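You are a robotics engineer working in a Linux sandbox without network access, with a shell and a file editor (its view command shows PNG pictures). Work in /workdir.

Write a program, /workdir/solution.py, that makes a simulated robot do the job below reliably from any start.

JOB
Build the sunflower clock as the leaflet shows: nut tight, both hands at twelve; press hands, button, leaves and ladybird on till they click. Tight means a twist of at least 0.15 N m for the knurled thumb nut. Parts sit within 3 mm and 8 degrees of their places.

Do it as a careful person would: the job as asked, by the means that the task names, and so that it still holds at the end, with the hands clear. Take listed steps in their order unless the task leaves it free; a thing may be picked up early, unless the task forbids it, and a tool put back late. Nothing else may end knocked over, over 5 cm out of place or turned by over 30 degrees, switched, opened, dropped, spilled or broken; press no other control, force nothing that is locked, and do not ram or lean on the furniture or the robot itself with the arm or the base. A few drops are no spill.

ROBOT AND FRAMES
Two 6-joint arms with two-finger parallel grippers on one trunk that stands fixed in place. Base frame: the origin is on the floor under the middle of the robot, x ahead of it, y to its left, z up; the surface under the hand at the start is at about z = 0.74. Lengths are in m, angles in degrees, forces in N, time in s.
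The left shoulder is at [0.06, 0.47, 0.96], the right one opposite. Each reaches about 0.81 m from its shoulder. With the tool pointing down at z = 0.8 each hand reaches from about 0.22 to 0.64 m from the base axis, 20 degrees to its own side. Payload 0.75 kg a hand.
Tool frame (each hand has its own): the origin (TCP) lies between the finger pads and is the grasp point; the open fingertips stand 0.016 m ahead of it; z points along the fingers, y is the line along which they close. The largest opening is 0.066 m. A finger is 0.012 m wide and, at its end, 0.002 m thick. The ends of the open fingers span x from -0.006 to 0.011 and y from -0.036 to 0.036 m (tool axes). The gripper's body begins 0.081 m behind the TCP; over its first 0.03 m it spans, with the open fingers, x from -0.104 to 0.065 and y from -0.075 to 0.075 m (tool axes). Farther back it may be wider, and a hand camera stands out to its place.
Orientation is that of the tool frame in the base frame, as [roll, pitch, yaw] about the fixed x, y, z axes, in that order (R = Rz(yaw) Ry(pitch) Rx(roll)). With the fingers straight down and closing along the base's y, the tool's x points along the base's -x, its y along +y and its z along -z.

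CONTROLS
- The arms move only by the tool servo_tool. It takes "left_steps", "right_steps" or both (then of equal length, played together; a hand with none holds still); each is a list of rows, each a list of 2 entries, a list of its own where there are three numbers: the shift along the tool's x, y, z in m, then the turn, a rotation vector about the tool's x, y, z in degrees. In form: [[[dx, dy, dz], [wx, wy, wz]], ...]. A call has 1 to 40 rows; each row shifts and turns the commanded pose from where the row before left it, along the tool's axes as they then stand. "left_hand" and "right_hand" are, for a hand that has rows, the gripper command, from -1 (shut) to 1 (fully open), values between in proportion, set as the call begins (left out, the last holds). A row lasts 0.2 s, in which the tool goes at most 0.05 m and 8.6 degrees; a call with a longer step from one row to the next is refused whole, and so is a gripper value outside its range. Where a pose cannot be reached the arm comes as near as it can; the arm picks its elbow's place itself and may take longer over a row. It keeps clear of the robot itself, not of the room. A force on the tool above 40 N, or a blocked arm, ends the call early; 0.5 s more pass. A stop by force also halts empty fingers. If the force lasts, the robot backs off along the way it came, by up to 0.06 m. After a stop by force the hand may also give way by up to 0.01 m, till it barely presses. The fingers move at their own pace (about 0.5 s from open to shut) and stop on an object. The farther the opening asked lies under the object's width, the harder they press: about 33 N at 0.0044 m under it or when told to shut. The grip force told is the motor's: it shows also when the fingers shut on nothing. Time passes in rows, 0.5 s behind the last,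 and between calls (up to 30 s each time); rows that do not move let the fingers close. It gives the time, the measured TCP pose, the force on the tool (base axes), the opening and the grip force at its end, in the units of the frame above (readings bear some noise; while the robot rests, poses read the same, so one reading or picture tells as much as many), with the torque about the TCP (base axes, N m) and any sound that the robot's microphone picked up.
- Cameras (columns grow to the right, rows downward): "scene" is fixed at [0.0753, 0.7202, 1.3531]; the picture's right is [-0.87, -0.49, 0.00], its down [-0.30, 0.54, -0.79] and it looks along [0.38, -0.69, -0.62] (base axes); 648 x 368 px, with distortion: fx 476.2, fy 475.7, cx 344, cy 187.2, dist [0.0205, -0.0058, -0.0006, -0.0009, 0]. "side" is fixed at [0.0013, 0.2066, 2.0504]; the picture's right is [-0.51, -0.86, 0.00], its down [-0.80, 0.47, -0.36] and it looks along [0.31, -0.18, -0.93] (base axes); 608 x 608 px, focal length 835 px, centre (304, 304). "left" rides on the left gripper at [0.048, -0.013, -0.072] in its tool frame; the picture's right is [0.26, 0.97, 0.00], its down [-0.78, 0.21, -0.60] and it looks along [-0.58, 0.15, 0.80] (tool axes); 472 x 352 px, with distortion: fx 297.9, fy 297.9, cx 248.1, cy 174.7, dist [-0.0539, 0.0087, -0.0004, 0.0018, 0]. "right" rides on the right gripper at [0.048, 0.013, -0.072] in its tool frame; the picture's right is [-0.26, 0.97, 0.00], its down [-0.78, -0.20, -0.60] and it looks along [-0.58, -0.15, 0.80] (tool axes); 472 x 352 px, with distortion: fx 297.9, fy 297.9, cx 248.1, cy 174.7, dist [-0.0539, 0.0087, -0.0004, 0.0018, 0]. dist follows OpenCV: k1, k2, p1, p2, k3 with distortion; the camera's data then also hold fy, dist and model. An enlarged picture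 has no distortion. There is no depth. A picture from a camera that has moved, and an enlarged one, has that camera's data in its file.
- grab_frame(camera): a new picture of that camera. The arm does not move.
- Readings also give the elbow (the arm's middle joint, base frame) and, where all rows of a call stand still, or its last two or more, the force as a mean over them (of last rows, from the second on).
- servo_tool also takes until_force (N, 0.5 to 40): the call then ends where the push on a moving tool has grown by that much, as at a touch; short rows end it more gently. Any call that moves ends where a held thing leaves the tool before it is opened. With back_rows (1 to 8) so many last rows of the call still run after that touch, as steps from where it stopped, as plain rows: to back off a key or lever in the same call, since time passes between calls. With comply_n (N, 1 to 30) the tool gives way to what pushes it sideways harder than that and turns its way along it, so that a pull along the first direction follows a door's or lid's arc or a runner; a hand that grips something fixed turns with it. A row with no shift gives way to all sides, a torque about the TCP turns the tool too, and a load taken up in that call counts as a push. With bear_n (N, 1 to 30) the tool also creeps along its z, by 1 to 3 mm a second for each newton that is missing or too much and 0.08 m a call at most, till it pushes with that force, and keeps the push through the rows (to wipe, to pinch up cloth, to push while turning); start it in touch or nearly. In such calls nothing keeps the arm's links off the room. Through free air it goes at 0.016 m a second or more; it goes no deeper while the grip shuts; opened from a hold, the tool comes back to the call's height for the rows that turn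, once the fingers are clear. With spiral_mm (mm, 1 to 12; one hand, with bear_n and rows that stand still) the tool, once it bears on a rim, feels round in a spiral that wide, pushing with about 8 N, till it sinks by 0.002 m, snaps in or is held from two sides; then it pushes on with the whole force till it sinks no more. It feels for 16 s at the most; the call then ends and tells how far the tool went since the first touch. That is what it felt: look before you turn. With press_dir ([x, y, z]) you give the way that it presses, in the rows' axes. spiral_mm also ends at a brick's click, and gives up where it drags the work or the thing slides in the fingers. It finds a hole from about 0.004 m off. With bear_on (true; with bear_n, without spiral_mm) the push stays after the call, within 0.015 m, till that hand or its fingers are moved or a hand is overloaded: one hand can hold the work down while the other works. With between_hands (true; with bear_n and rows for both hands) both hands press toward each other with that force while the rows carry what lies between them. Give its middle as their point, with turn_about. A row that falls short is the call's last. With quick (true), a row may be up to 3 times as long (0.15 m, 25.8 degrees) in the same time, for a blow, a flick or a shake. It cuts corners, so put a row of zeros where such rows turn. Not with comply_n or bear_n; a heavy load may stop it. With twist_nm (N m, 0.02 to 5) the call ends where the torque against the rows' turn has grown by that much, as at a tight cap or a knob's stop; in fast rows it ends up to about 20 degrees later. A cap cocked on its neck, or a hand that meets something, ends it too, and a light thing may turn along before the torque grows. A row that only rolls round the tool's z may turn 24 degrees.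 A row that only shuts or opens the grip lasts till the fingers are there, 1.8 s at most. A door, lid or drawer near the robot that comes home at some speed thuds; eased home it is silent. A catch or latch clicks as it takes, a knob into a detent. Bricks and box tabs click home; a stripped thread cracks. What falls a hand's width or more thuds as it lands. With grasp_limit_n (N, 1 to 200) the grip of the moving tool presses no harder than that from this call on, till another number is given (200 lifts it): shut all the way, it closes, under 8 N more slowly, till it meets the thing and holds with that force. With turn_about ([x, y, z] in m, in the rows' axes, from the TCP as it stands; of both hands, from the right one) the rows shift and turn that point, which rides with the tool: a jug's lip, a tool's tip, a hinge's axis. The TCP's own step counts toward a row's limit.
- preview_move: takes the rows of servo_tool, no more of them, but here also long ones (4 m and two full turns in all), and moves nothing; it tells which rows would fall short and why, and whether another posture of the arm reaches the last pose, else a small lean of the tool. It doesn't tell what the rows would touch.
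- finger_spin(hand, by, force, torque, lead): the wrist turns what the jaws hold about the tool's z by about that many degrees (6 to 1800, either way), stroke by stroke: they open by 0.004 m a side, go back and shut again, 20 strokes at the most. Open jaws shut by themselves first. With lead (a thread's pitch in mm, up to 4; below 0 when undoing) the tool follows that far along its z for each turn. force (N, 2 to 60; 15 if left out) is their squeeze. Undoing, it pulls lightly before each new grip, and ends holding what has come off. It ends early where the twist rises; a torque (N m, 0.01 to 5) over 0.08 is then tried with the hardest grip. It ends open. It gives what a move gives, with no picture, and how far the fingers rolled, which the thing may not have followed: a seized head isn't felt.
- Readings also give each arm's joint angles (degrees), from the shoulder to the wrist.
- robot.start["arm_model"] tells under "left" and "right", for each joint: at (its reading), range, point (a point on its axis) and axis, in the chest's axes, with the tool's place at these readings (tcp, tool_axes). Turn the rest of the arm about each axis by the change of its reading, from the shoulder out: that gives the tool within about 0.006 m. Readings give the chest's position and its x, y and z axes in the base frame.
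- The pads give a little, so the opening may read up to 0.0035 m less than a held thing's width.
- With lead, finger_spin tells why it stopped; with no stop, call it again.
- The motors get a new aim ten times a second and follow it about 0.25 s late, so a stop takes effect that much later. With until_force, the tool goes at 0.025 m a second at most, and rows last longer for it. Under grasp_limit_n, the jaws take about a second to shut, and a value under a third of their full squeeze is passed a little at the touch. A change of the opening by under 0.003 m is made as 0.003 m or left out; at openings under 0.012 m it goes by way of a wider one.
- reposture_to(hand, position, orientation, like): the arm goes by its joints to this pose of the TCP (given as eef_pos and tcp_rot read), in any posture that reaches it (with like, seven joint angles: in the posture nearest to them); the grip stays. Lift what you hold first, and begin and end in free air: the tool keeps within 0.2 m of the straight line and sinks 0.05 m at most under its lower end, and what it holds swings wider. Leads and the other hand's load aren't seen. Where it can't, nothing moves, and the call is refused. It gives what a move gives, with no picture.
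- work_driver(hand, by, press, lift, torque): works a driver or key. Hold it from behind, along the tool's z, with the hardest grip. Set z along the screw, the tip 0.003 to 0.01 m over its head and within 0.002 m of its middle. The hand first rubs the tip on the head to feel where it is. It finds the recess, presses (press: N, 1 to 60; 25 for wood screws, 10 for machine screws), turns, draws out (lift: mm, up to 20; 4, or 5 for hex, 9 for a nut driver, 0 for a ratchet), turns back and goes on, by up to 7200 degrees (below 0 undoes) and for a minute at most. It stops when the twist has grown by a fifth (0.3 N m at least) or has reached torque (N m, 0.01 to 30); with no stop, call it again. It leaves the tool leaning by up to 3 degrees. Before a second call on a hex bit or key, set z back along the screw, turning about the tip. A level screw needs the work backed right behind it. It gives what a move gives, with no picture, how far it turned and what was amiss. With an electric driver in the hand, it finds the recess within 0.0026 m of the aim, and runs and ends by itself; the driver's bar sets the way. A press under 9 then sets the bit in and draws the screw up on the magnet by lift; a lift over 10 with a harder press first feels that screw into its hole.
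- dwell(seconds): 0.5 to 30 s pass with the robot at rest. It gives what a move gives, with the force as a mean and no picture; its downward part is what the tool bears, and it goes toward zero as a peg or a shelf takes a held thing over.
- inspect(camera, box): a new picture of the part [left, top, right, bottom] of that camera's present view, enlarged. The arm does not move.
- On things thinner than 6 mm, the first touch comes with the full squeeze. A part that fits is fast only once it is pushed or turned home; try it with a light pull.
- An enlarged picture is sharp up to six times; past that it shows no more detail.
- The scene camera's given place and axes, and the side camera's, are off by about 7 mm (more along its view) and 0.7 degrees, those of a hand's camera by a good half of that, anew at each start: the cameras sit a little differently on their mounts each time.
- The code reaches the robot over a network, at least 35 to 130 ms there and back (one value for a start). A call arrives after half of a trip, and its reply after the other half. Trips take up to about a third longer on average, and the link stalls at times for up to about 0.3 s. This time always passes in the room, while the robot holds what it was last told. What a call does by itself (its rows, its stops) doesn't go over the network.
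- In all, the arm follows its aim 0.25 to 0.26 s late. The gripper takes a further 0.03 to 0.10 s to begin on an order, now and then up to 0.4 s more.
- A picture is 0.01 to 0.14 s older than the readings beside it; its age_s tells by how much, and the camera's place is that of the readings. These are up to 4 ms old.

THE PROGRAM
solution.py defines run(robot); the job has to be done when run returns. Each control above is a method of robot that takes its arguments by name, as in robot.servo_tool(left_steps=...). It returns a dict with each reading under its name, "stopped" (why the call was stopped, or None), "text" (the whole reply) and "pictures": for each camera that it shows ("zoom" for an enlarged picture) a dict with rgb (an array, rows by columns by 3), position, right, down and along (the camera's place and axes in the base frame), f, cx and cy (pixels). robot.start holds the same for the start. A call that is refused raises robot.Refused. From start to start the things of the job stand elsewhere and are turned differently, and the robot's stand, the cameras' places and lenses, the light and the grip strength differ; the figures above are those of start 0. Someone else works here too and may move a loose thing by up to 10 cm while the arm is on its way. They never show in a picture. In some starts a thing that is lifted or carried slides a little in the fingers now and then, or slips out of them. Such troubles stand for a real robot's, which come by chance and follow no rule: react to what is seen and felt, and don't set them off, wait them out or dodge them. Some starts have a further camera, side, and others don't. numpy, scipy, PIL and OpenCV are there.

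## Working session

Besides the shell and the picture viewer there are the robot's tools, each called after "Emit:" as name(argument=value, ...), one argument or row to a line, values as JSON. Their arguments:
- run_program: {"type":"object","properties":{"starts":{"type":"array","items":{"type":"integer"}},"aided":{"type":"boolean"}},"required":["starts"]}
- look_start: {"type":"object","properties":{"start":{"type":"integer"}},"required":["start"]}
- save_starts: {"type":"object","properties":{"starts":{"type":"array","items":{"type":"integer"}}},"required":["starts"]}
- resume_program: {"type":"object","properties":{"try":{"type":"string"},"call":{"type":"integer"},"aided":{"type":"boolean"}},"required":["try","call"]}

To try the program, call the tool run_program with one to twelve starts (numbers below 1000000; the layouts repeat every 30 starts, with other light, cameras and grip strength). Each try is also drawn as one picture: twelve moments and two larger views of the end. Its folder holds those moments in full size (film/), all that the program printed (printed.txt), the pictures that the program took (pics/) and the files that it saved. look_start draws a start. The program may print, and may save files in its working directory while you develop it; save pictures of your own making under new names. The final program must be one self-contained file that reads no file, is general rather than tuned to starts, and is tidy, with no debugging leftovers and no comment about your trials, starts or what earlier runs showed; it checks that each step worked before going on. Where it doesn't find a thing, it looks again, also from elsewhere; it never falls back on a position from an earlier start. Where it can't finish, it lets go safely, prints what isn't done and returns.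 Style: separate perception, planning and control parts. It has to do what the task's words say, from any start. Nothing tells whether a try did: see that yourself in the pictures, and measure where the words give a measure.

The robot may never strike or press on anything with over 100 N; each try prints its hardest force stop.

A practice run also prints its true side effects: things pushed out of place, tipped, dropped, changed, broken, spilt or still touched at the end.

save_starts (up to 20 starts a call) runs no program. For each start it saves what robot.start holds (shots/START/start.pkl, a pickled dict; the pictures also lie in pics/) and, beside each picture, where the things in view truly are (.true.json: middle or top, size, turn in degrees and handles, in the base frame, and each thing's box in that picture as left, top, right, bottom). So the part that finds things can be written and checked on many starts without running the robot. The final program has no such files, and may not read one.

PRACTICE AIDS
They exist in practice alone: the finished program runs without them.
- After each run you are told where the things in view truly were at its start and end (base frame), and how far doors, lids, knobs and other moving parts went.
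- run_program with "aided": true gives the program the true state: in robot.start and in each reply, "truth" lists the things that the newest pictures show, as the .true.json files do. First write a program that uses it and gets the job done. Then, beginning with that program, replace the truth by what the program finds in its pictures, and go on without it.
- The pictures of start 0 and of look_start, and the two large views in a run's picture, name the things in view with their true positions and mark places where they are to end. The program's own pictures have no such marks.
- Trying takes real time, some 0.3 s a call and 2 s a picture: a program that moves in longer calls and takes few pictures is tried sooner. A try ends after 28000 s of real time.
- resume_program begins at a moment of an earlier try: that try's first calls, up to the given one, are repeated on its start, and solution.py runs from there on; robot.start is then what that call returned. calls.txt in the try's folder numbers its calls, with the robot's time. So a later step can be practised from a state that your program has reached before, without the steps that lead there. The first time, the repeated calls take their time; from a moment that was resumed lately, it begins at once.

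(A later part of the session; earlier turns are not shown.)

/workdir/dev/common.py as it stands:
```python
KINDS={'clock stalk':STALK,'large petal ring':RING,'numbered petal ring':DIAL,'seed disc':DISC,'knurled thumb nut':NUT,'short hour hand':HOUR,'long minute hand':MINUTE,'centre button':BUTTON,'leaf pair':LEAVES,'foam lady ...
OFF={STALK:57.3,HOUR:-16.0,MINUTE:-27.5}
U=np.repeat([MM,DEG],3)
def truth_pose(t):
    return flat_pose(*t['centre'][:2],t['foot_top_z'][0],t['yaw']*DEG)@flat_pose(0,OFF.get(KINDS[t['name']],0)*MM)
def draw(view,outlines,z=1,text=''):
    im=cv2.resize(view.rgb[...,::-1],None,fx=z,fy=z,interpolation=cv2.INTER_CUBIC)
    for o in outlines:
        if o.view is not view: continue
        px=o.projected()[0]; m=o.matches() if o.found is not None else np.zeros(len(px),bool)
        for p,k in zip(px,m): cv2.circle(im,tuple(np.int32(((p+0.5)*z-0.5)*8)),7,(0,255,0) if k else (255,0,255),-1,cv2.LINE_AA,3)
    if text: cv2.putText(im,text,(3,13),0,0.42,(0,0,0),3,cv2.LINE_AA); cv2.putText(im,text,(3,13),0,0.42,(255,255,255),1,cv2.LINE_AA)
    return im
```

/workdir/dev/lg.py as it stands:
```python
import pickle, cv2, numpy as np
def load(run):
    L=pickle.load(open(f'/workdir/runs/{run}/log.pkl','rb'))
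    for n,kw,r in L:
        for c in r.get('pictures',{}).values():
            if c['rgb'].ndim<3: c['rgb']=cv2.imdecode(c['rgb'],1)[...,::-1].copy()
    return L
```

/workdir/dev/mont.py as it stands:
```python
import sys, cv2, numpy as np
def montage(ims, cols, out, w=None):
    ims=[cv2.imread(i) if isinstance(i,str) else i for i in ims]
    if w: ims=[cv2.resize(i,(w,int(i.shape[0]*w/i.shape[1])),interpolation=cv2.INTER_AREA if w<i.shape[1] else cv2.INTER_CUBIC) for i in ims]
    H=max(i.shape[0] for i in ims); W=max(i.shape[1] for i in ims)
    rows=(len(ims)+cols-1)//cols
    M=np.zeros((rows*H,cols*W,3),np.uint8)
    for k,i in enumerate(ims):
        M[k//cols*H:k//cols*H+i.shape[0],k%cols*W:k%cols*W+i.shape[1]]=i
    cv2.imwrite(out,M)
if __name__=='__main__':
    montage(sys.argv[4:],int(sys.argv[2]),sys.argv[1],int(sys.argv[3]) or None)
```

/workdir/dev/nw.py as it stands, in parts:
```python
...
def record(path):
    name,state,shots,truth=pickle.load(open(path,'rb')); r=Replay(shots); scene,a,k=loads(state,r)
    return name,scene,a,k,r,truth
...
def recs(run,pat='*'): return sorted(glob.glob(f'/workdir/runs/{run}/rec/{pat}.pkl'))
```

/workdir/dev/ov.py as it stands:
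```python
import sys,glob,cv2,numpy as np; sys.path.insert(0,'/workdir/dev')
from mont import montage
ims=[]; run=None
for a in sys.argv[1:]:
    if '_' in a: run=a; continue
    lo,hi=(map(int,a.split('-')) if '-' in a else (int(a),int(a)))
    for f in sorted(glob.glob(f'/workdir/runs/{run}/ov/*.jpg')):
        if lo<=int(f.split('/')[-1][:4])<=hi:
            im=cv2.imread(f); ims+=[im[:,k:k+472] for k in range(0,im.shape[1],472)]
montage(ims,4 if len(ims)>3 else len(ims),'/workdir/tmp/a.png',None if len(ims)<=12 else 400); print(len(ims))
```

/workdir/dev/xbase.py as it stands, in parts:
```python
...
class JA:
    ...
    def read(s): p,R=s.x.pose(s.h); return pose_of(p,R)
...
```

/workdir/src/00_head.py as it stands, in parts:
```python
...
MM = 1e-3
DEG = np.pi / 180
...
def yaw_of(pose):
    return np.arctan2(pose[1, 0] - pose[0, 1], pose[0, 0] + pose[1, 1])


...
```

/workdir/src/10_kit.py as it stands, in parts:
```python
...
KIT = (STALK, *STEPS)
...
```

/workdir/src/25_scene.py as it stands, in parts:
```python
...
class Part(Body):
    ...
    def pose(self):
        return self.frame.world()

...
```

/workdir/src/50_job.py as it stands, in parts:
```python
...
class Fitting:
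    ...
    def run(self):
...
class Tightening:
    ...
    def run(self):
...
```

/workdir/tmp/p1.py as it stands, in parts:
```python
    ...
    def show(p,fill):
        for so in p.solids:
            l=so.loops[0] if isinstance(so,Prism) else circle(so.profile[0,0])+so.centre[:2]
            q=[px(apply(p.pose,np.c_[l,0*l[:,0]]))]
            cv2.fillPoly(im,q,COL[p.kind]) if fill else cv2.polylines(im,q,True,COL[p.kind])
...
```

Emit:
run_program(
  starts=[0,1,5,15],
  aided=true,
)

```text
start 0: the program ran to its end; ended at 1390 s after 1345 calls; force stops 0; side effects: none; picture: runs/023_start0/film.png
truly, at the start (base frame, m): clock stalk middle [0.336, 0.065, 0.787], turned -93.0 degrees; large petal ring middle [0.523, 0.279, 0.745], turned -100.0 degrees; numbered petal ring middle [0.485, -0.177, 0.745], turned 172.0 degrees; seed disc middle [0.336, 0.168, 0.746], turned -102.0 degrees; knurled thumb nut middle [0.376, -0.042, 0.745], turned 170.0 degrees; short hour hand middle [0.286, -0.139, 0.745], turned 30.0 degrees; long minute hand middle [0.371, -0.207, 0.745], turned -9.0 degrees; centre button middle [0.248, -0.061, 0.747], turned 34.0 degrees; leaf pair middle [0.318, 0.29, 0.746], turned -66.0 degrees; foam ladybird middle [0.263, 0.183, 0.749], turned -142.0 degrees; spire middle [0.282, 0.435, 0.758], turned -90.0 degrees
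truly, at the end (base frame, m): clock stalk middle [0.285, 0.077, 0.787], turned -174.0 degrees; large petal ring middle [0.291, 0.021, 0.767], turned -174.0 degrees; numbered petal ring middle [0.291, 0.02, 0.778], turned -175.0 degrees; seed disc middle [0.291, 0.02, 0.79], turned -19.0 degrees; knurled thumb nut middle [0.291, 0.02, 0.801], turned -42.0 degrees; short hour hand middle [0.292, 0.004, 0.814], turned -175.0 degrees; long minute hand middle [0.293, -0.007, 0.824], turned -175.0 degrees; centre button middle [0.349, -0.107, 0.747], turned 20.0 degrees; leaf pair middle [0.318, 0.29, 0.746], turned -66.0 degrees; foam ladybird middle [0.27, 0.225, 0.749], turned -139.0 degrees; spire middle [0.282, 0.435, 0.758], turned -90.0 degrees
Looking again: the minute hand is not home.
Looking again: the minute hand is not home.
Looking again: the minute hand is not home.
Looking again: the minute hand is not home.
Not done: minute hand, button, leaves, ladybird
calls 1345 real 1906 cpu 228

start 1: the program ran to its end; ended at 506 s after 641 calls; force stops 0; side effects: none; picture: runs/023_start1/film.png
truly, at the start (base frame, m): clock stalk middle [0.364, 0.036, 0.787], turned -89.0 degrees; large petal ring middle [0.531, 0.193, 0.745], turned 11.0 degrees; numbered petal ring middle [0.523, -0.136, 0.745], turned -86.0 degrees; seed disc middle [0.317, 0.285, 0.746], turned 89.0 degrees; knurled thumb nut middle [0.305, -0.044, 0.745], turned -68.0 degrees; short hour hand middle [0.413, -0.206, 0.745], turned -12.0 degrees; long minute hand middle [0.264, -0.144, 0.745], turned 138.0 degrees; centre button middle [0.246, 0.167, 0.747], turned 95.0 degrees; leaf pair middle [0.339, 0.171, 0.746], turned -87.0 degrees; foam ladybird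 middle [0.468, 0.317, 0.749], turned -104.0 degrees; spire middle [0.282, 0.435, 0.758], turned -90.0 degrees
truly, at the end (base frame, m): clock stalk middle [0.303, 0.061, 0.787], turned -170.0 degrees; large petal ring middle [0.313, 0.004, 0.767], turned -170.0 degrees; numbered petal ring middle [0.523, -0.136, 0.745], turned -86.0 degrees; seed disc middle [0.317, 0.285, 0.746], turned 89.0 degrees; knurled thumb nut middle [0.362, -0.121, 0.745], turned -79.0 degrees; short hour hand middle [0.413, -0.206, 0.745], turned -12.0 degrees; long minute hand middle [0.264, -0.144, 0.745], turned 138.0 degrees; centre button middle [0.246, 0.167, 0.747], turned 95.0 degrees; leaf pair middle [0.339, 0.171, 0.746], turned -87.0 degrees; foam ladybird middle [0.468, 0.317, 0.749], turned -104.0 degrees; flower urn middle [0.287, 0.585, 0.776], turned -90.0 degrees; onion dome middle [0.332, 0.505, 0.77], turned -90.0 degrees; spire middle [0.282, 0.435, 0.758], turned -90.0 degrees; lotus petal middle [0.458, -0.599, 0.788], turned -90.0 degrees; lotus petal middle [0.458, -0.675, 0.788], turned -90.0 degrees; pavilion roof middle [0.482, 0.495, 0.763], turned -86.0 degrees
Looking again: the large petal ring does not go on.
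Looking again: the large petal ring is lost from sight.
Looking again: the stalk is not to be seen.
Looking again: the stalk is not to be seen.
Not done: large petal ring, numbered petal ring, seed disc, thumb nut, hour hand, minute hand, button, leaves, ladybird
calls 641 real 538 cpu 96

start 5: the program ran to its end; ended at 1383 s after 1250 calls; force stops 0; side effects: none; picture: runs/023_start5/film.png
truly, at the start (base frame, m): clock stalk middle [0.349, 0.015, 0.787], turned -89.0 degrees; large petal ring middle [0.476, 0.231, 0.745], turned -103.0 degrees; numbered petal ring middle [0.511, -0.22, 0.745], turned 65.0 degrees; seed disc middle [0.518, -0.037, 0.746], turned -109.0 degrees; knurled thumb nut middle [0.251, -0.077, 0.745], turned 17.0 degrees; short hour hand middle [0.273, -0.151, 0.745], turned -28.0 degrees; long minute hand middle [0.334, -0.251, 0.745], turned -166.0 degrees; centre button middle [0.341, -0.107, 0.747], turned 56.0 degrees; leaf pair middle [0.278, 0.272, 0.746], turned 56.0 degrees; foam ladybird middle [0.325, 0.128, 0.749], turned 11.0 degrees; spire middle [0.282, 0.385, 0.758], turned -90.0 degrees
truly, at the end (base frame, m): clock stalk middle [0.324, 0.037, 0.787], turned -175.0 degrees; large petal ring middle [0.328, -0.021, 0.767], turned -175.0 degrees; numbered petal ring middle [0.328, -0.02, 0.778], turned -172.0 degrees; seed disc middle [0.328, -0.02, 0.79], turned -154.0 degrees; knurled thumb nut middle [0.328, -0.02, 0.801], turned -17.0 degrees; short hour hand middle [0.331, -0.036, 0.814], turned -172.0 degrees; long minute hand middle [0.333, -0.048, 0.824], turned -171.0 degrees; centre button middle [0.346, -0.107, 0.747], turned 57.0 degrees; leaf pair middle [0.278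, 0.272, 0.746], turned 56.0 degrees; foam ladybird middle [0.355, 0.186, 0.749], turned 21.0 degrees; flower urn middle [0.287, 0.535, 0.776], turned -90.0 degrees; onion dome middle [0.332, 0.455, 0.77], turned -90.0 degrees; spire middle [0.282, 0.385, 0.758], turned -90.0 degrees; lotus petal middle [0.458, -0.649, 0.788], turned -90.0 degrees; pavilion roof middle [0.482, 0.445, 0.763], turned -86.0 degrees; pavilion floor middle [0.427, 0.67, 0.754], turned -90.0 degrees
Looking again: the fingers have missed the button.
Looking again: the button is not where it was.
Looking again: the stalk is not to be seen.
Looking again: the stalk is not to be seen.
Not done: button, leaves, ladybird
calls 1250 real 1940 cpu 300

start 15: the program ran to its end; ended at 1217 s after 1177 calls; force stops 2, the hardest at 40 N; side effects: none; picture: runs/023_start15/film.png
truly, at the start (base frame, m): clock stalk middle [0.425, 0.064, 0.787], turned -88.0 degrees; large petal ring middle [0.497, 0.303, 0.745], turned 85.0 degrees; numbered petal ring middle [0.534, -0.123, 0.745], turned 42.0 degrees; seed disc middle [0.351, 0.159, 0.746], turned -82.0 degrees; knurled thumb nut middle [0.299, -0.037, 0.745], turned -74.0 degrees; short hour hand middle [0.376, -0.129, 0.745], turned -81.0 degrees; long minute hand middle [0.351, -0.186, 0.745], turned 76.0 degrees; centre button middle [0.289, -0.12, 0.747], turned -148.0 degrees; leaf pair middle [0.254, 0.289, 0.746], turned 89.0 degrees; foam ladybird middle [0.34, 0.341, 0.749], turned -138.0 degrees; lotus petal middle [0.458, -0.549, 0.788], turned -90.0 degrees; spire middle [0.282, 0.485, 0.758], turned -90.0 degrees
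truly, at the end (base frame, m): clock stalk middle [0.366, 0.03, 0.787], turned -164.0 degrees; large petal ring middle [0.382, -0.025, 0.767], turned -166.0 degrees; numbered petal ring middle [0.382, -0.025, 0.778], turned -161.0 degrees; seed disc middle [0.381, -0.024, 0.79], turned -174.0 degrees; knurled thumb nut middle [0.382, -0.025, 0.8], turned 48.0 degrees; short hour hand middle [0.386, -0.04, 0.814], turned -166.0 degrees; long minute hand middle [0.351, -0.186, 0.745], turned 76.0 degrees; centre button middle [0.289, -0.12, 0.747], turned -148.0 degrees; leaf pair middle [0.254, 0.289, 0.746], turned 89.0 degrees; foam ladybird middle [0.34, 0.341, 0.749], turned -138.0 degrees; lotus petal middle [0.458, -0.549, 0.788], turned -90.0 degrees; lotus petal middle [0.458, -0.625, 0.788], turned -90.0 degrees; lotus petal middle [0.458, -0.701, 0.788], turned -90.0 degrees; lotus petal middle [0.578, -0.583, 0.788], turned -90.0 degrees; petal rack middle [0.497, -0.625, 0.753], turned -90.0 degrees; lotus petal middle [0.578, -0.667, 0.788], turned -90.0 degrees
Looking again: the numbered petal ring is lost from sight.
Looking again: the thumb nut is not where it was.
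Looking again: the minute hand is not where it was.
Looking again: the fingers have missed the stalk.
Not done: minute hand, button, leaves, ladybird
calls 1177 real 1759 cpu 251
```

```bash
cd /workdir; cat > dev/sum.sh <<'E'
#!/bin/bash
# usage: sum.sh run...
for r in "$@"; do echo "== $r"; grep -E '>> step|!!|found|truth|Traceback|Error' /workdir/runs/$r/log.txt | grep -v 'truth stalk' | sed 's/  */ /g; s/ offsets.*//' | cut -c1-${W:-150}; done
E
chmod +x dev/sum.sh; dev/sum.sh 023_start0 023_start1 023_start5 023_start15
```

```text
== 023_start0
[62] found stal 0.92/7 larg 0.94/19 numb 0.92/3 seed 0.90/6 thum 0.82/1 hour 0.92/16 minu 0.92/10 butt 0.96/13 leav 0.88/12 lady 1.00/10
[62] >> step large petal ring
[231] truth large petal ring [-0.12 -0.41 22. ] 0.0 tilt 0 age 0 mine [ 0.23 -0.26 22.02] 0.6 0.2
[231] >> step numbered petal ring
[286] truth numbered petal ring [ 0.05 0.57 33. ] -1.0 tilt 0 age 0 mine [-0.04 0.06 32.63] -0.5 0.2
[286] >> step seed disc
[343] truth seed disc [-0.12 -0.41 44. ] 156.0 tilt 0 age 0 mine [-0.43 -0.55 43.95] -104.5 0.4
[343] >> step thumb nut
[459] truth thumb nut [-0.96 0.56 61. ] -165.0 tilt 0 age 0 mine [ 0.13 -1.03 61.22] 15.4 0.6
[459] >> step thumb nut
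[675] truth thumb nut [ 0.03 0.41 56. ] 132.0 tilt 0 age 0 mine [-0.15 0.06 54.6 ] 21.9 1.2
[675] >> step hour hand
[881] truth hour hand [ 0.1 -0.13 69. ] 0.0 tilt 0 age 0 mine [ 0.06 0.16 68.38] -0.2 0.1
[881] >> step minute hand
[1089] !! setback step the minute hand is not home
[1090] truth minute hand [-0.13 -0.59 79. ] 0.0 tilt 0 age 0 mine [-0.77 4.14 75.82] -0.2 1.4
[1136] found stal 0.82/13 butt 1.00/5 leav 0.86/3 lady 1.00/4
[1136] >> step minute hand
[1191] !! setback step the minute hand is not home
[1192] truth minute hand [ 0.95 0.4 77. ] -1.0 tilt 4 age 0 mine [-0.13 -0.51 80.27] -0.5 4.0
[1240] found stal 0.82/12 butt 0.98/11 leav 0.86/12 lady 1.00/13
[1240] >> step minute hand
[1265] !! setback step the minute hand is not home
[1266] truth minute hand [-0.65 -0.42 77. ] 0.0 tilt 4 age 0 mine [-0.33 -0.42 80.27] 0.0 4.3
[1310] found stal 0.91/13 butt 0.96/13 leav 0.88/13 lady 0.98/14
[1310] >> step minute hand
[1339] !! setback step the minute hand is not home
[1340] truth minute hand [ 0.34 -0.42 77. ] -1.0 tilt 4 age 0 mine [-0.17 -0.62 80.23] -0.5 4.3
[1345] truth large petal ring [-0.11 -0.98 22. ] 0.0 tilt 0 age 0 mine [ 0.24 -0.53 21.73] 0.4 0.1
[1345] truth numbered petal ring [-0.01 0.01 33. ] -1.0 tilt 0 age 0 mine [-0.05 0.13 32.59] -0.6 0.1
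[1345] truth seed disc [-0.01 0.01 44. ] 155.0 tilt 0 age 0 mine [ 0.17 0.2 43.17] -104.3 0.6
[1345] truth thumb nut [-0.01 0.01 56. ] 132.0 tilt 0 age 0 mine [-0.19 0.79 55.61] 22.1 1.4
[1345] truth hour hand [ 0.39 0.03 69. ] -1.0 tilt 0 age 0 mine [-0.03 -0.16 68.69] -0.2 0.5
[1345] truth minute hand [ 0.34 -0.42 77. ] -1.0 tilt 4 age 0 mine [-0.17 -0.62 80.23] -0.5 4.3
== 023_start1
[71] found stal 0.93/7 larg 0.97/10 numb 0.92/4 seed 0.95/11 thum 0.74/2 hour 0.94/2 minu 1.00/13 butt 0.96/12 leav 0.89/13 lady 0.91/19
[71] >> step large petal ring
[262] !! setback step the large petal ring does not go on
[263] truth large petal ring [ 2.19 1.21 45. ] 1.0 tilt 1 age 0 mine [-65.8 0.81 0.44] -31.4 165.1
[377] found stal 0.57/19 numb 0.93/10 seed 0.86/1 thum 0.75/10 hour 0.97/7 minu 0.98/9 butt 0.93/6 leav 0.89/8 lady 0.97/11
[377] >> step large petal ring
[406] !! setback step the large petal ring is lost from sight
[407] truth large petal ring [-0.93 0.74 22. ] 0.0 tilt 0 age 0 mine [-61.94 -0.23 18.08] 137.6 179.4
[526] !! setback survey the stalk is not to be seen
[527] found stal 0.00/1768 larg 0.88/23 numb 0.89/12 seed 1.00/20 thum 0.63/10 hour 0.91/11 minu 0.95/21 butt 0.90/11 leav 0.86/13 lady 0.94/11
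[635] !! setback survey the stalk is not to be seen
[636] found stal 0.00/1768 larg 0.89/22 numb 0.91/11 seed 0.95/13 thum 0.83/15 hour 0.96/11 minu 0.95/15 butt 0.98/17 leav 0.87/10 lady 0.96/15
[641] truth large petal ring [ 0.05 0.57 22. ] 0.0 tilt 0 age 0 mine [314.33 4.98 740. ] -167.6 0.0
== 023_start5
[75] found stal 0.89/5 larg 0.94/7 numb 0.91/10 seed 0.89/16 thum 0.73/1 hour 0.98/11 minu 0.97/9 butt 1.00/5 leav 0.88/8 lady 1.00/3
[75] >> step large petal ring
[183] truth large petal ring [-0.04 0.42 22. ] 0.0 tilt 0 age 0 mine [ 0.38 -0.4 22.73] -0.1 0.9
[183] >> step numbered petal ring
[306] truth numbered petal ring [-0.25 -0.29 33. ] -1.0 tilt 0 age 0 mine [-0.24 -0.47 32.46] -1.2 0.3
[306] >> step seed disc
[439] truth seed disc [-0.04 0.42 44. ] 14.0 tilt 0 age 0 mine [-0.07 0.15 43.77] 135.6 0.0
[439] >> step thumb nut
[507] truth thumb nut [-1.01 0.67 61. ] 135.0 tilt 0 age 0 mine [ 0.05 -0.05 60.93] 119.5 0.5
[507] >> step thumb nut
[719] truth thumb nut [-0.11 -0.23 56. ] 158.0 tilt 0 age 0 mine [-0.05 0.07 50.68] 121.0 0.8
[719] >> step hour hand
[737] !! setback take the fingers have missed the button
[847] found stal 0.50/3 hour 1.00/1 minu 1.00/3 butt 0.90/21 leav 0.85/6 lady 1.00/5
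[847] >> step hour hand
[956] truth hour hand [-0.45 -0.03 69. ] 4.0 tilt 0 age 0 mine [-0.02 0.54 68. ] -0.2 0.3
[956] >> step minute hand
[1072] truth minute hand [-0.76 0.1 79. ] 5.0 tilt 0 age 0 mine [-0.33 -1.16 65.53] 0.8 3.0
[1072] >> step button
[1076] !! setback take the button is not where it was
[1161] !! setback survey the stalk is not to be seen
[1162] found stal 0.00/1771 butt 0.98/12 leav 0.87/7 lady 1.00/5
[1244] !! setback survey the stalk is not to be seen
[1245] found stal 0.00/1771 butt 0.92/11 leav 0.87/7 lady 0.94/5
[1250] truth large petal ring [ 1.07 0.83 22. ] 0.0 tilt 0 age 0 mine [ 0.84 -0.26 22.26] -0.3 0.1
[1250] truth numbered petal ring [ 0.98 -0.17 33. ] 3.0 tilt 0 age 0 mine [-0.02 -0.11 32.13] -0.9 0.2
[1250] truth seed disc [ 0.98 -0.17 44. ] 21.0 tilt 0 age 0 mine [ 0.22 0.6 39.37] 135.6 0.6
[1250] truth thumb nut [ 0.98 -0.17 56. ] 158.0 tilt 0 age 0 mine [ 0.43 0.46 51. ] 121.0 0.9
[1250] truth hour hand [ 0.23 0.05 69. ] 3.0 tilt 0 age 0 mine [-0.24 0.22 68.32] -0.3 0.5
[1250] truth minute hand [ 0.36 0.73 79. ] 4.0 tilt 0 age 0 mine [-0.33 -1.16 65.53] 0.8 3.0
== 023_start15
[64] found stal 0.92/4 larg 0.95/8 numb 0.92/14 seed 0.93/6 thum 0.74/12 hour 0.94/2 minu 0.96/7 butt 0.96/7 leav 0.85/8 lady 1.00/8
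[64] >> step large petal ring
[219] truth large petal ring [-0.09 -0.03 22. ] 1.0 tilt 0 age 0 mine [-0.17 0.18 22.25] -0.0 0.2
[219] >> step numbered petal ring
[345] !! setback lower the numbered petal ring is lost from sight
[346] truth numbered petal ring [-2.02 0.64 23. ] 0.0 tilt 10 age 0 mine [-58.16 -0.28 7.07] 48.0 168.9
[455] found stal 0.65/9 seed 0.93/12 thum 0.74/20 hour 0.92/25 minu 0.96/15 butt 0.93/12 leav 0.87/10 lady 0.94/4
[455] >> step numbered petal ring
[482] truth numbered petal ring [-0.09 -0.03 33. ] 1.0 tilt 0 age 0 mine [ 0.22 -1.71 31.19] 1.1 0.7
[482] >> step seed disc
[545] truth seed disc [ 0.11 0.95 44. ] -9.0 tilt 0 age 0 mine [ 0.12 -0.53 41.96] 75.3 0.8
[545] >> step thumb nut
[549] !! setback take the thumb nut is not where it was
[666] found stal 0.79/20 thum 0.81/15 hour 0.96/17 minu 0.92/19 butt 0.87/16 leav 0.85/11 lady 0.97/16
[666] >> step thumb nut
[768] truth thumb nut [-0.22 -0.02 61. ] 44.0 tilt 0 age 0 mine [-0.18 -0.67 59.1 ] 134.1 0.1
[768] >> step thumb nut
[965] truth thumb nut [-0.06 0.89 55. ] -148.0 tilt 0 age 0 mine [-0.28 -0.05 54.94] 141.4 1.6
[965] >> step hour hand
[1061] truth hour hand [-1.05 0.25 69. ] -2.0 tilt 0 age 0 mine [-0. -0.06 67.9 ] -1.0 0.3
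[1061] >> step minute hand
[1066] !! setback take the minute hand is not where it was
[1155] found stal 0.80/7 minu 0.95/27 butt 0.90/20 leav 0.85/4 lady 0.87/16
[1155] >> step minute hand
[1171] !! setback take the fingers have missed the stalk
[1177] truth large petal ring [-0.22 -0.02 22. ] -2.0 tilt 0 age 0 mine [-0.24 0.34 21.98] -0.0 0.4
[1177] truth numbered petal ring [-0.22 -0.02 33. ] 3.0 tilt 0 age 0 mine [-0.13 -0.38 31.68] 1.4 0.6
[1177] truth seed disc [ 0.47 -1.26 44. ] -10.0 tilt 0 age 0 mine [ 0.06 -0.75 42.52] 75.3 1.1
[1177] truth thumb nut [-0.22 -0.02 55. ] -148.0 tilt 0 age 0 mine [-0.21 0.08 54.55] 140.9 1.4
[1177] truth hour hand [-0.49 -0.49 69. ] -2.0 tilt 0 age 0 mine [-0. -0.06 67.9 ] -1.0 0.3
```

```bash
cd /workdir; cat > dev/show.sh <<'E'
#!/bin/bash
# usage: show.sh run from to [a|s]   a = all lines, s = short (no fit lines)
awk -F'[][]' -v a=$2 -v b=$3 '$2>=a && $2<=b' /workdir/runs/$1/log.txt | case "$4" in a) cat;; s) grep -v '  ~ ' | awk '!/  \. / || /STOP|heard|reach|bear_n/';; *) awk '!/  \. / || /STOP|heard|reach|bear_n/';; esac | sed 's/  */ /g; s/\[ /[/g; s/ \]/]/g' | cut -c1-${W:-170}
E
dev/show.sh 023_start0 690 885 s
```

```text
[695] hold [0.5 -0.5 -2.2 0.8 -0.1 0.3] gap 16.3
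[698] hold [0.5 -0.5 -2.3 0.8 -0. 0.3] gap 16.3
[699] >> post_observer
[702] ? FAILED sight_clock_stalk 0.20 tries 3
[705] at [1.9 -3.4 41.2 -1.8 -0.9 2.4] h 110.2
[708] at [0.1 -4.2 33. -0.7 0.4 0.2] h 102.0
[711] at [1.6 -0.2 26.9 0.2 0.4 0.] h 95.9
[714] at [1.4 -0.6 25.4 0. 0.6 0.1] h 94.4
[717] at [3. -0.4 27.5 -0. 0.1 0.] h 96.5
[720] at [2.6 -1. 27. 0.4 -0.1 -0.1] h 96.0
[725] at [1.4 -1.4 28.2 0.3 0.3 -0.3] h 97.2
[729] at [1.4 -0.6 28.5 0.6 0.7 -0.4] h 97.5
[736] at [0.1 -1.5 28.8 0.4 1.1 -0.9] h 97.8
[739] at [1.6 0.7 19.1 1.3 0.4 -0.5] h 88.1
[739] gate 94 end
[742] at [0.8 -1.2 23.4 0. -0.2 -0.] h 92.4
[746] at [1.4 -0.5 23.7 -0.2 -0.4 -0.2] h 92.7
[751] at [0.7 -1.2 24.1 -0.5 -0.4 -0.2] h 93.1
[756] at [0.6 -1.3 24.3 -0.5 -0.3 -0.3] h 93.3
[760] at [0.6 -0.5 24.5 -0.5 -0.3 -0.3] h 93.5
[765] at [1.3 -1.6 24.9 -0.8 -0.1 -0.3] h 93.9
[770] at [-0.1 -1.6 25.3 -0.9 -0.3 -0.3] h 94.3
[773] at [0.6 -0. 21.4 0.1 0.1 -0.2] h 90.4
[776] at [1. -0.2 18.2 0.3 -0.1 -0.3] h 87.2
[779] at [0.2 -1.5 24. -0.3 0.2 -0.1] h 93.0
[783] at [0.9 -1.2 23.3 -0.2 0.4 -0.2] h 92.3
[790] at [0.6 0.3 21.8 -0.2 0.4 -0.] h 90.8
[795] at [1.1 -1.1 18.6 -0.8 0.4 0.1] h 87.6
[798] at [1.4 1.2 21.1 0.4 -0.4 0.4] h 90.1
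[803] at [0.8 -0.5 20.2 -0.1 -0.2 0.5] h 89.2
[809] at [0.5 -1.4 20.3 -0.3 -0.3 0.9] h 89.3
[816] at [-0.8 -1.2 20.8 -0.2 -0.2 1.1] h 89.8
[823] at [-0.2 -0.9 21. -0.1 -0.4 1.3] h 90.0
[826] at [1.1 0.2 14.7 0.4 -0.9 1.3] h 83.7
[826] gate 88 end
[833] at [-0.4 0.2 15.8 0.4 -0.5 1.5] h 84.8
[836] at [-0.1 -1.2 13.7 -0.5 0.4 0.1] h 82.7
[843] at [0.5 0. 15.2 -0.5 0.1 0.1] h 84.2
[846] at [-0.4 -1.1 10.4 0.1 -0.2 -0.1] h 79.4
[851] at [0.9 -0.7 8.4 -0. -0.4 -0.1] h 77.4
[854] at [-0.3 -0.9 15.1 -0.3 0.2 -0.1] h 84.1
[857] at [0.4 -0.4 12. -0.1 -0. 0.1] h 81.0
[864] at [0.9 -0.5 11. -0.3 -0.2 0.3] h 80.0
[867] at [0.3 0.3 4.8 -0.1 -0.5 0.6] h 73.8
[867] gate 78 end
[867] >> lower
[870] at [0.4 -0.2 0.7 -0.2 0.2 0.2] h 69.7
[873] at [0.4 -0.3 0.7 -0.2 0.3 -0.1] h 69.7
[874] . servo_ r 15 {'bear_n': 20, 'press_dir': [-0.004857675913177118, 0.07790089600516888, 0.9969492732262331]} t 940.30 F [-2.5, -8.3, 21.5] [-2.91, -7.06, 18.54] M [-
[876] at [-0.1 -0.3 -0.4 -0.3 0.4 -0.2] h 68.6
[876] >> release
[881] truth stalk [287. 14.84 740.] -176.00 tilt 0 mine [291.23 16.76 740.] -174.56
[881] truth hour hand [0.1 -0.13 69.] 0.0 tilt 0 age 0 mine [0.06 0.16 68.38] -0.2 0.1
[881] >> step minute hand
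[881] >> place_stalk
[881] >> relay ladybird
[881] >> take ladybird left tilt 0 cost 0.5
```

```bash
cd /workdir; python3 dev/ov.py 023_start0 700-712 1085-1089
```

```text
12
```

View /workdir/tmp/a.png

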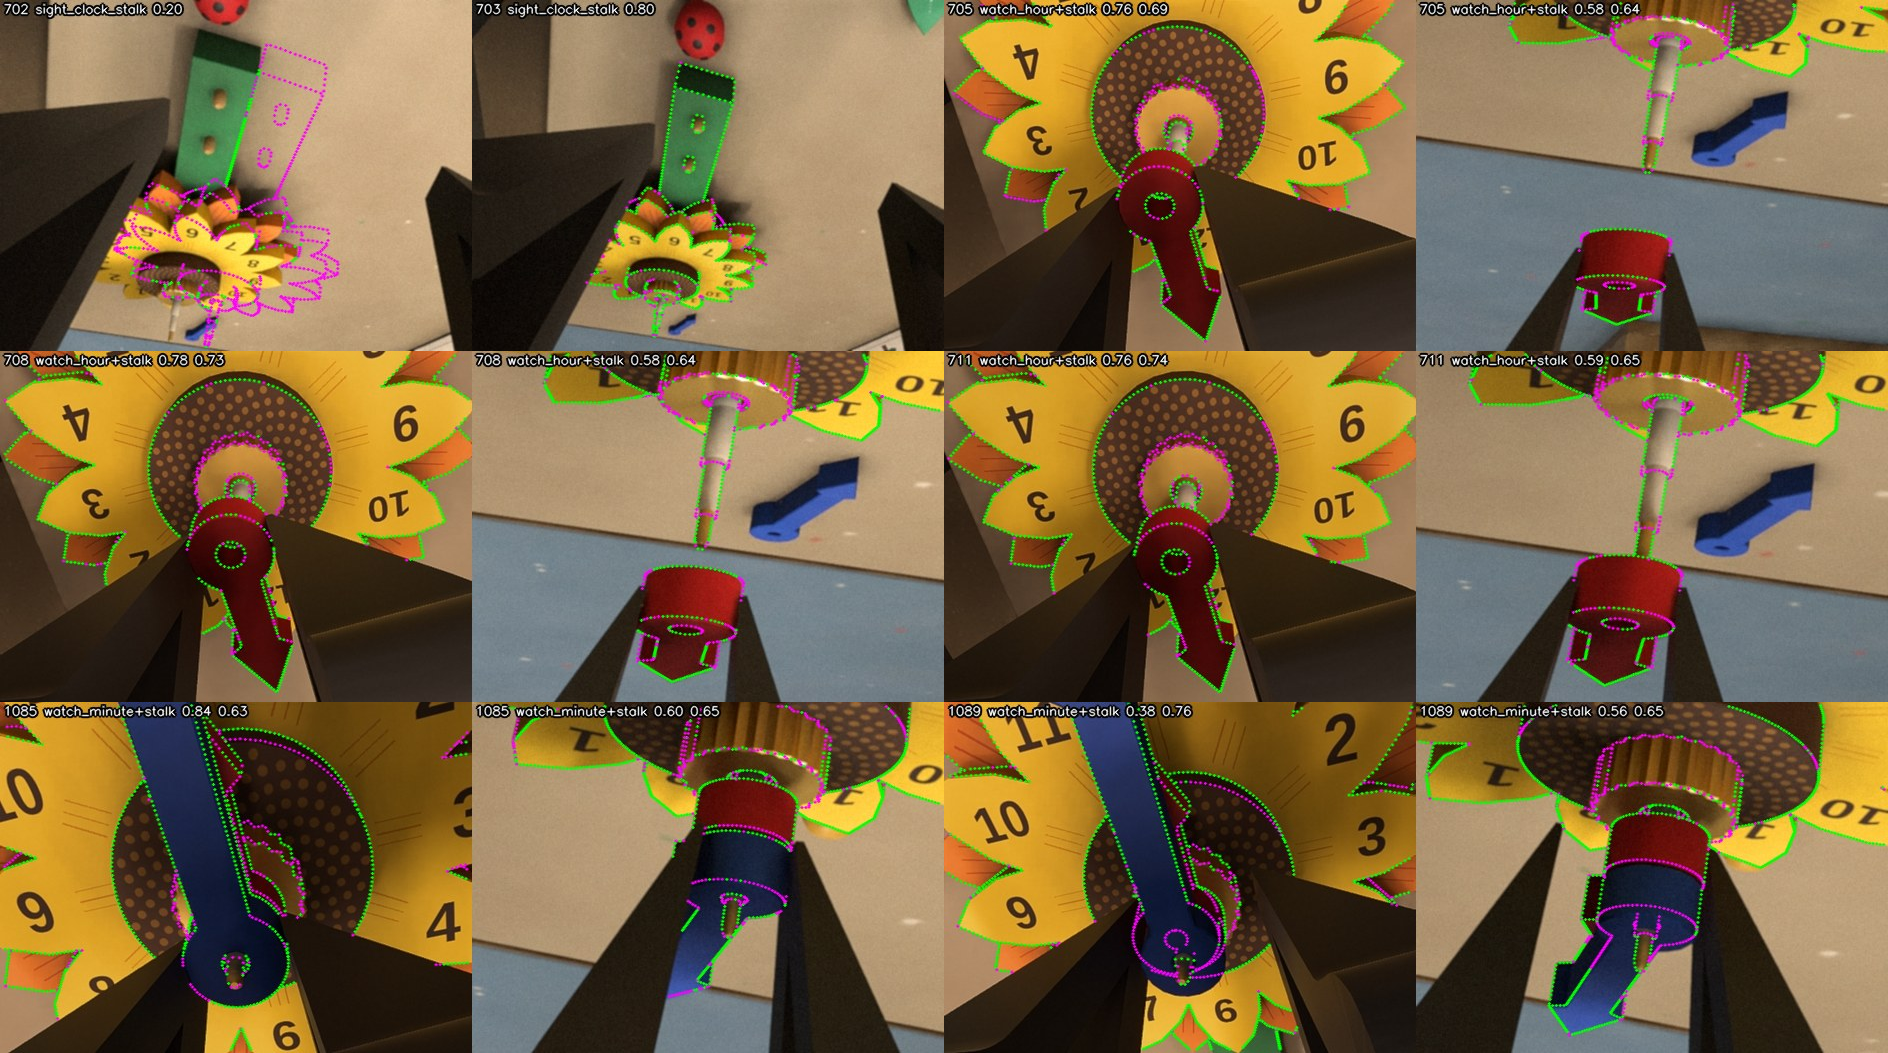

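```bash
cd /workdir; dev/show.sh 023_start1 135 263 s | tail -48; dev/show.sh 023_start15 219 346 s | tail -32
```

```text
[135] hold [0.6 0.4 -0.1 0.1 -0.4 -0.1] gap 51.8
[137] hold [2.8 2. -1.8 -0.6 1. 0.1] gap 51.4
[138] >> post_observer
[143] at [2.3 -1.6 88.2 -1.6 2.5 -0.3] h 110.2
[146] at [0.4 -0.4 76.5 -0.4 -0. -0.1] h 98.5
[149] at [1.1 -1.4 68.6 -1. -0.3 -0.1] h 90.6
[149] gate 94 end
[152] at [0.4 2.1 24.6 -0.1 -0.2 0.5] h 46.6
[159] at [0.5 1.1 22.5 -0.1 -0.2 0.3] h 44.5
[163] at [-0.1 0.8 21.8 0. -0.1 0.7] h 43.8
[166] at [0.6 -0.8 21. 0.7 -2.7 0.7] h 43.0
[169] at [0.3 0.1 22.9 0.3 -3. 1.] h 44.9
[172] at [0.3 0.2 21.9 -0.6 -0. 0.4] h 43.9
[175] at [0.8 -1.1 21.2 -0.2 -1.9 0.8] h 43.2
[178] at [1.5 -1.8 22.3 -0.8 -2.2 1.] h 44.3
[184] at [0.6 0.6 23.4 -0.1 -2.2 0.8] h 45.4
[191] at [-0.3 1.3 23.8 0.1 -2. 0.6] h 45.8
[194] at [0.6 -0.1 20.8 0. -3.1 0.7] h 42.8
[197] at [0.6 -0.3 23. -0.3 -3.5 0.9] h 45.0
[200] at [-0.1 1.1 23.2 -0.4 -0.3 0.2] h 45.2
[203] at [0.7 -0.3 20.1 0. -2.4 0.3] h 42.1
[206] at [0.3 0. 21.8 -0.2 -2.9 0.9] h 43.8
[209] at [0.4 1.2 22.4 -0.4 -0. 0.2] h 44.4
[215] at [0.2 0.2 22.6 -0.7 0.1 0.2] h 44.6
[218] at [0.8 -1.6 20.8 -0.2 -2.1 0.3] h 42.8
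[221] at [1. -1.2 22.6 -0.3 -2.6 0.8] h 44.6
[224] at [1. 1.4 23.8 -0.2 0.1 0.4] h 45.8
[227] at [0.3 0.9 24.1 -0.3 0.2 0.3] h 46.1
[230] at [0.1 1.4 25.2 -0.4 0.3 0.2] h 47.2
[233] at [0.5 -0.6 19.9 -0.7 -0.5 0.6] h 41.9
[236] at [1.1 -0.3 21.2 -0.8 -1.1 0.9] h 43.2
[239] at [-0.2 0.5 22.8 -0.6 -0.4 0.3] h 44.8
[242] at [0.9 -1.4 20.8 0.1 -2.6 0.2] h 42.8
[245] at [1.2 -0.5 22.7 0.4 -3. 0.3] h 44.7
[248] at [1.2 0.8 23.3 -0.4 -0.4 0.6] h 45.3
[252] at [0.5 0.4 23.5 -0.5 -0.2 0.5] h 45.5
[256] at [-0.2 0.8 23.4 -0.3 0.1 0.3] h 45.4
[259] at [1.7 -0.2 20.6 -0.4 -0.9 0.7] h 42.6
[262] at [2.4 1.2 24.5 -0. -1.8 1.] h 46.5
[262] gate 43 end
[262] !! setback step the large petal ring does not go on
[263] truth stalk [312.95 3.57 740.] -170.00 tilt 0 mine [312.52 6.15 740.] -169.34
[263] truth large petal ring [2.19 1.21 45.] 1.0 tilt 1 age 0 mine [-65.8 0.81 0.44] -31.4 165.1
[263] >> let_go left
[291] at [-2.9 1.2 9.5 -1. -1.4 -0.1] h 42.5
[294] at [-5.4 0.1 13.7 -1.1 -1. -0.2] h 46.7
[297] at [-3.2 -2.3 13. 0.1 0.2 0.2] h 46.0
[304] at [-3.2 0. 17.2 1. -0.1 0.4] h 50.2
[307] at [-2.9 -3.1 13.9 -0. 0.1 0.] h 46.9
[314] at [-3.7 -0.5 17.6 0.9 0. 0.3] h 50.6
[317] at [-2.3 -2.9 11.6 -0.1 0. -0.] h 44.6
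[320] at [-1.2 -1.1 10.3 -0.1 0.1 0.] h 43.3
[323] at [-1.9 -1.4 15.6 0.1 -0. -0.] h 48.6
[326] at [-1.6 0.8 8.2 -1.1 -1.7 0.4] h 41.2
[326] gate 43 end
[326] >> lower
[329] ? FAILED watch_numbered+stalk 0.18 0.57 0.16 0.20 tries 3
[329] ? FAILED watch_numbered+stalk 0.29 0.58 tries 3
[329] ? FAILED watch_numbered+stalk 0.16 0.27 tries 3
[333] ? FAILED watch_numbered+stalk 0.24 0.58 0.19 0.24 tries 3
[334] at [-0.5 0.2 7.8 -4.7 -4.9 0.3] h 40.8
[337] ? FAILED watch_numbered+stalk 0.33 0.30 0.15 0.23 tries 3
[337] ? FAILED watch_numbered+stalk 0.31 0.35 tries 3
[337] ? FAILED watch_numbered+stalk 0.18 0.25 tries 3
[338] ? FAILED sight_clock_stalk 0.36 tries 3
[339] ? FAILED sight_clock_stalk 0.39 tries 3
[342] ? FAILED watch_numbered+stalk 0.30 0.39 0.14 0.24 tries 3
[342] ? FAILED watch_numbered+stalk 0.36 0.36 tries 3
[342] ? FAILED watch_numbered+stalk 0.17 0.31 tries 3
[343] ? FAILED sight_clock_stalk 0.39 tries 3
[344] ? FAILED sight_clock_stalk 0.40 tries 3
[345] at [-2.4 1.2 -2.2 0.1 0.2 -0.1] h 30.8
[345] !! setback lower the numbered petal ring is lost from sight
[346] truth stalk [322.89 11.17 740.] -167.00 tilt 0 mine [318.78 2.64 740.] -169.00
[346] truth numbered petal ring [-2.02 0.64 23.] 0.0 tilt 10 age 0 mine [-58.16 -0.28 7.07] 48.0 168.9
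[346] >> let_go left
```

```bash
cd /workdir; python3 dev/ov.py 023_start1 160-172 023_start15 336-345
```

```text
22
```

View /workdir/tmp/a.png

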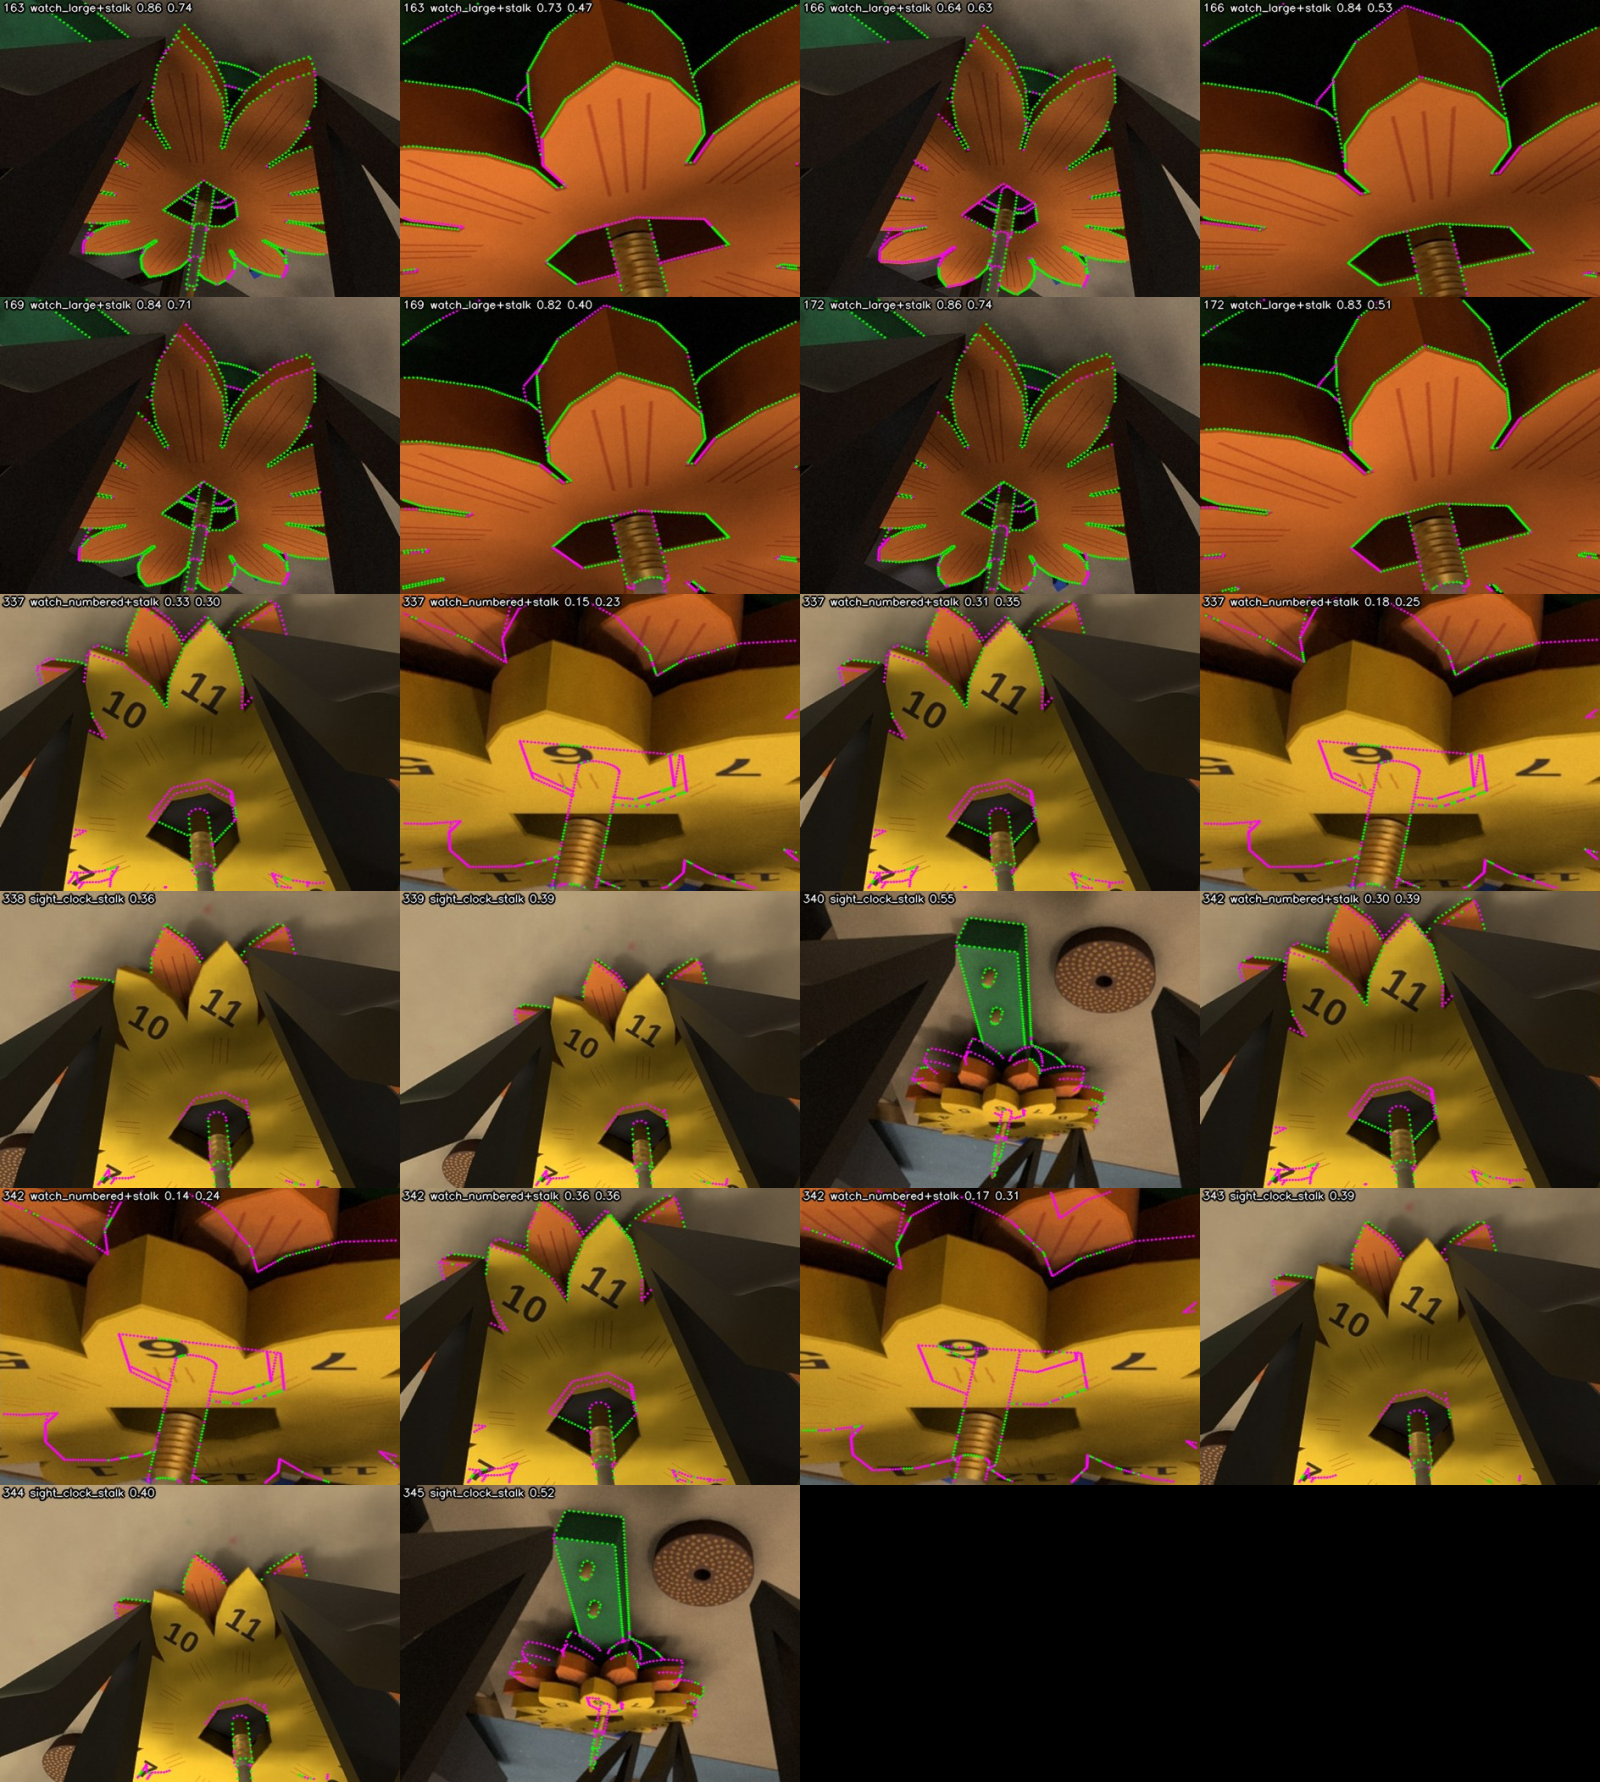

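```bash
cd /workdir; cat > dev/tr.py <<'E'
# usage: tr.py run kindword from to  -> truth and estimate at each record
exec(open('/workdir/dev/nw.py').read())
run,word,lo,hi=sys.argv[1],sys.argv[2],int(sys.argv[3]),int(sys.argv[4]); last=None
for f in recs(run):
    n=int(os.path.basename(f)[:4])
    if lo<=n<=hi:
        name,scene,a,k,r,truth=record(f); T={KINDS[m]:t for m,t in truth.items() if m in KINDS}
        kind=next(q for q in KIT if word in q.name); t=T[kind]; key=(tuple(t['centre']),t['tilt'],t['yaw'])
        if key!=last or len(sys.argv)>5: print(n,name,'truth',truth_pose(t)[:3,3]/MM,t['yaw'],'tilt',t['tilt'],'at',t['call'],'mine',scene.parts[kind].pose[:3,3]/MM,round(yaw_of(scene.parts[kind].pose)/DEG))
        last=key
E
python3 dev/tr.py 023_start15 thumb 440 560; python3 dev/tr.py 023_start15 minute 640 1070 ; python3 dev/tr.py 023_start5 button 600 740;  python3 dev/tr.py 023_start5 button 840 1080; python3 dev/tr.py 023_start1 large 258 410; dev/show.sh 023_start5 719 737;  python3 dev/ov.py 023_start15 549 1066 1160-1171 023_start5 724-737 1076
```

```text
441 spot truth [419. -81. 740.] -87.0 tilt 0 at 442 mine [411.15 -98.85 740.  ] 4
644 spot truth [ 377.68 -192.65  740.  ] 76.0 tilt 0 at 646 mine [ 365.66 -177.87  740.  ] 72
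602 watch truth [ 341. -107.  740.] 56.0 tilt 0 at 603 mine [ 341.72 -102.27  740.  ] 0
841 spot truth [ 346. -107.  740.] 57.0 tilt 0 at 843 mine [ 340.65 -127.32  740.  ] 0
258 watch truth [312.   3. 781.] -169.0 tilt 1 at 259 mine [311.7    5.54 782.47] -169
261 watch truth [311.   2. 784.] -169.0 tilt 1 at 262 mine [310.78   4.65 785.97] -168
273 spot truth [314.   4. 762.] -170.0 tilt 0 at 283 mine [   2.44    1.18 -953.54] 1
392 sight truth [313.   4. 762.] -170.0 tilt 0 at 392 mine [321.     3.13 786.54] -171
395 sight_clock truth [314.   4. 762.] -170.0 tilt 0 at 395 mine [321.28   2.87 786.54] -171
[719] truth stalk [327.93 -14.25 740.] -169.00 tilt 0 mine [339.49 -12.58 740.] -166.32
[719] truth thumb nut [-0.11 -0.23 56.] 158.0 tilt 0 age 0 mine [-0.05 0.07 50.68] 121.0 0.8
[719] >> step hour hand
[719] >> place_stalk
[719] >> relay button
[719] >> take button right tilt 0 cost 1.5
[724] ~ sight_button 0.75 tries 2
[726] ~ sight_button 1.00 tries 2
[728] ~ sight_button 1.00 tries 2
[730] ~ sight_button 0.93 tries 1
[732] ~ sight_button 0.97 tries 1
[734] ~ sight_button 0.96 tries 3
[736] ~ sight_button 0.97 tries 1
[737] !! setback take the fingers have missed the button
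16
```

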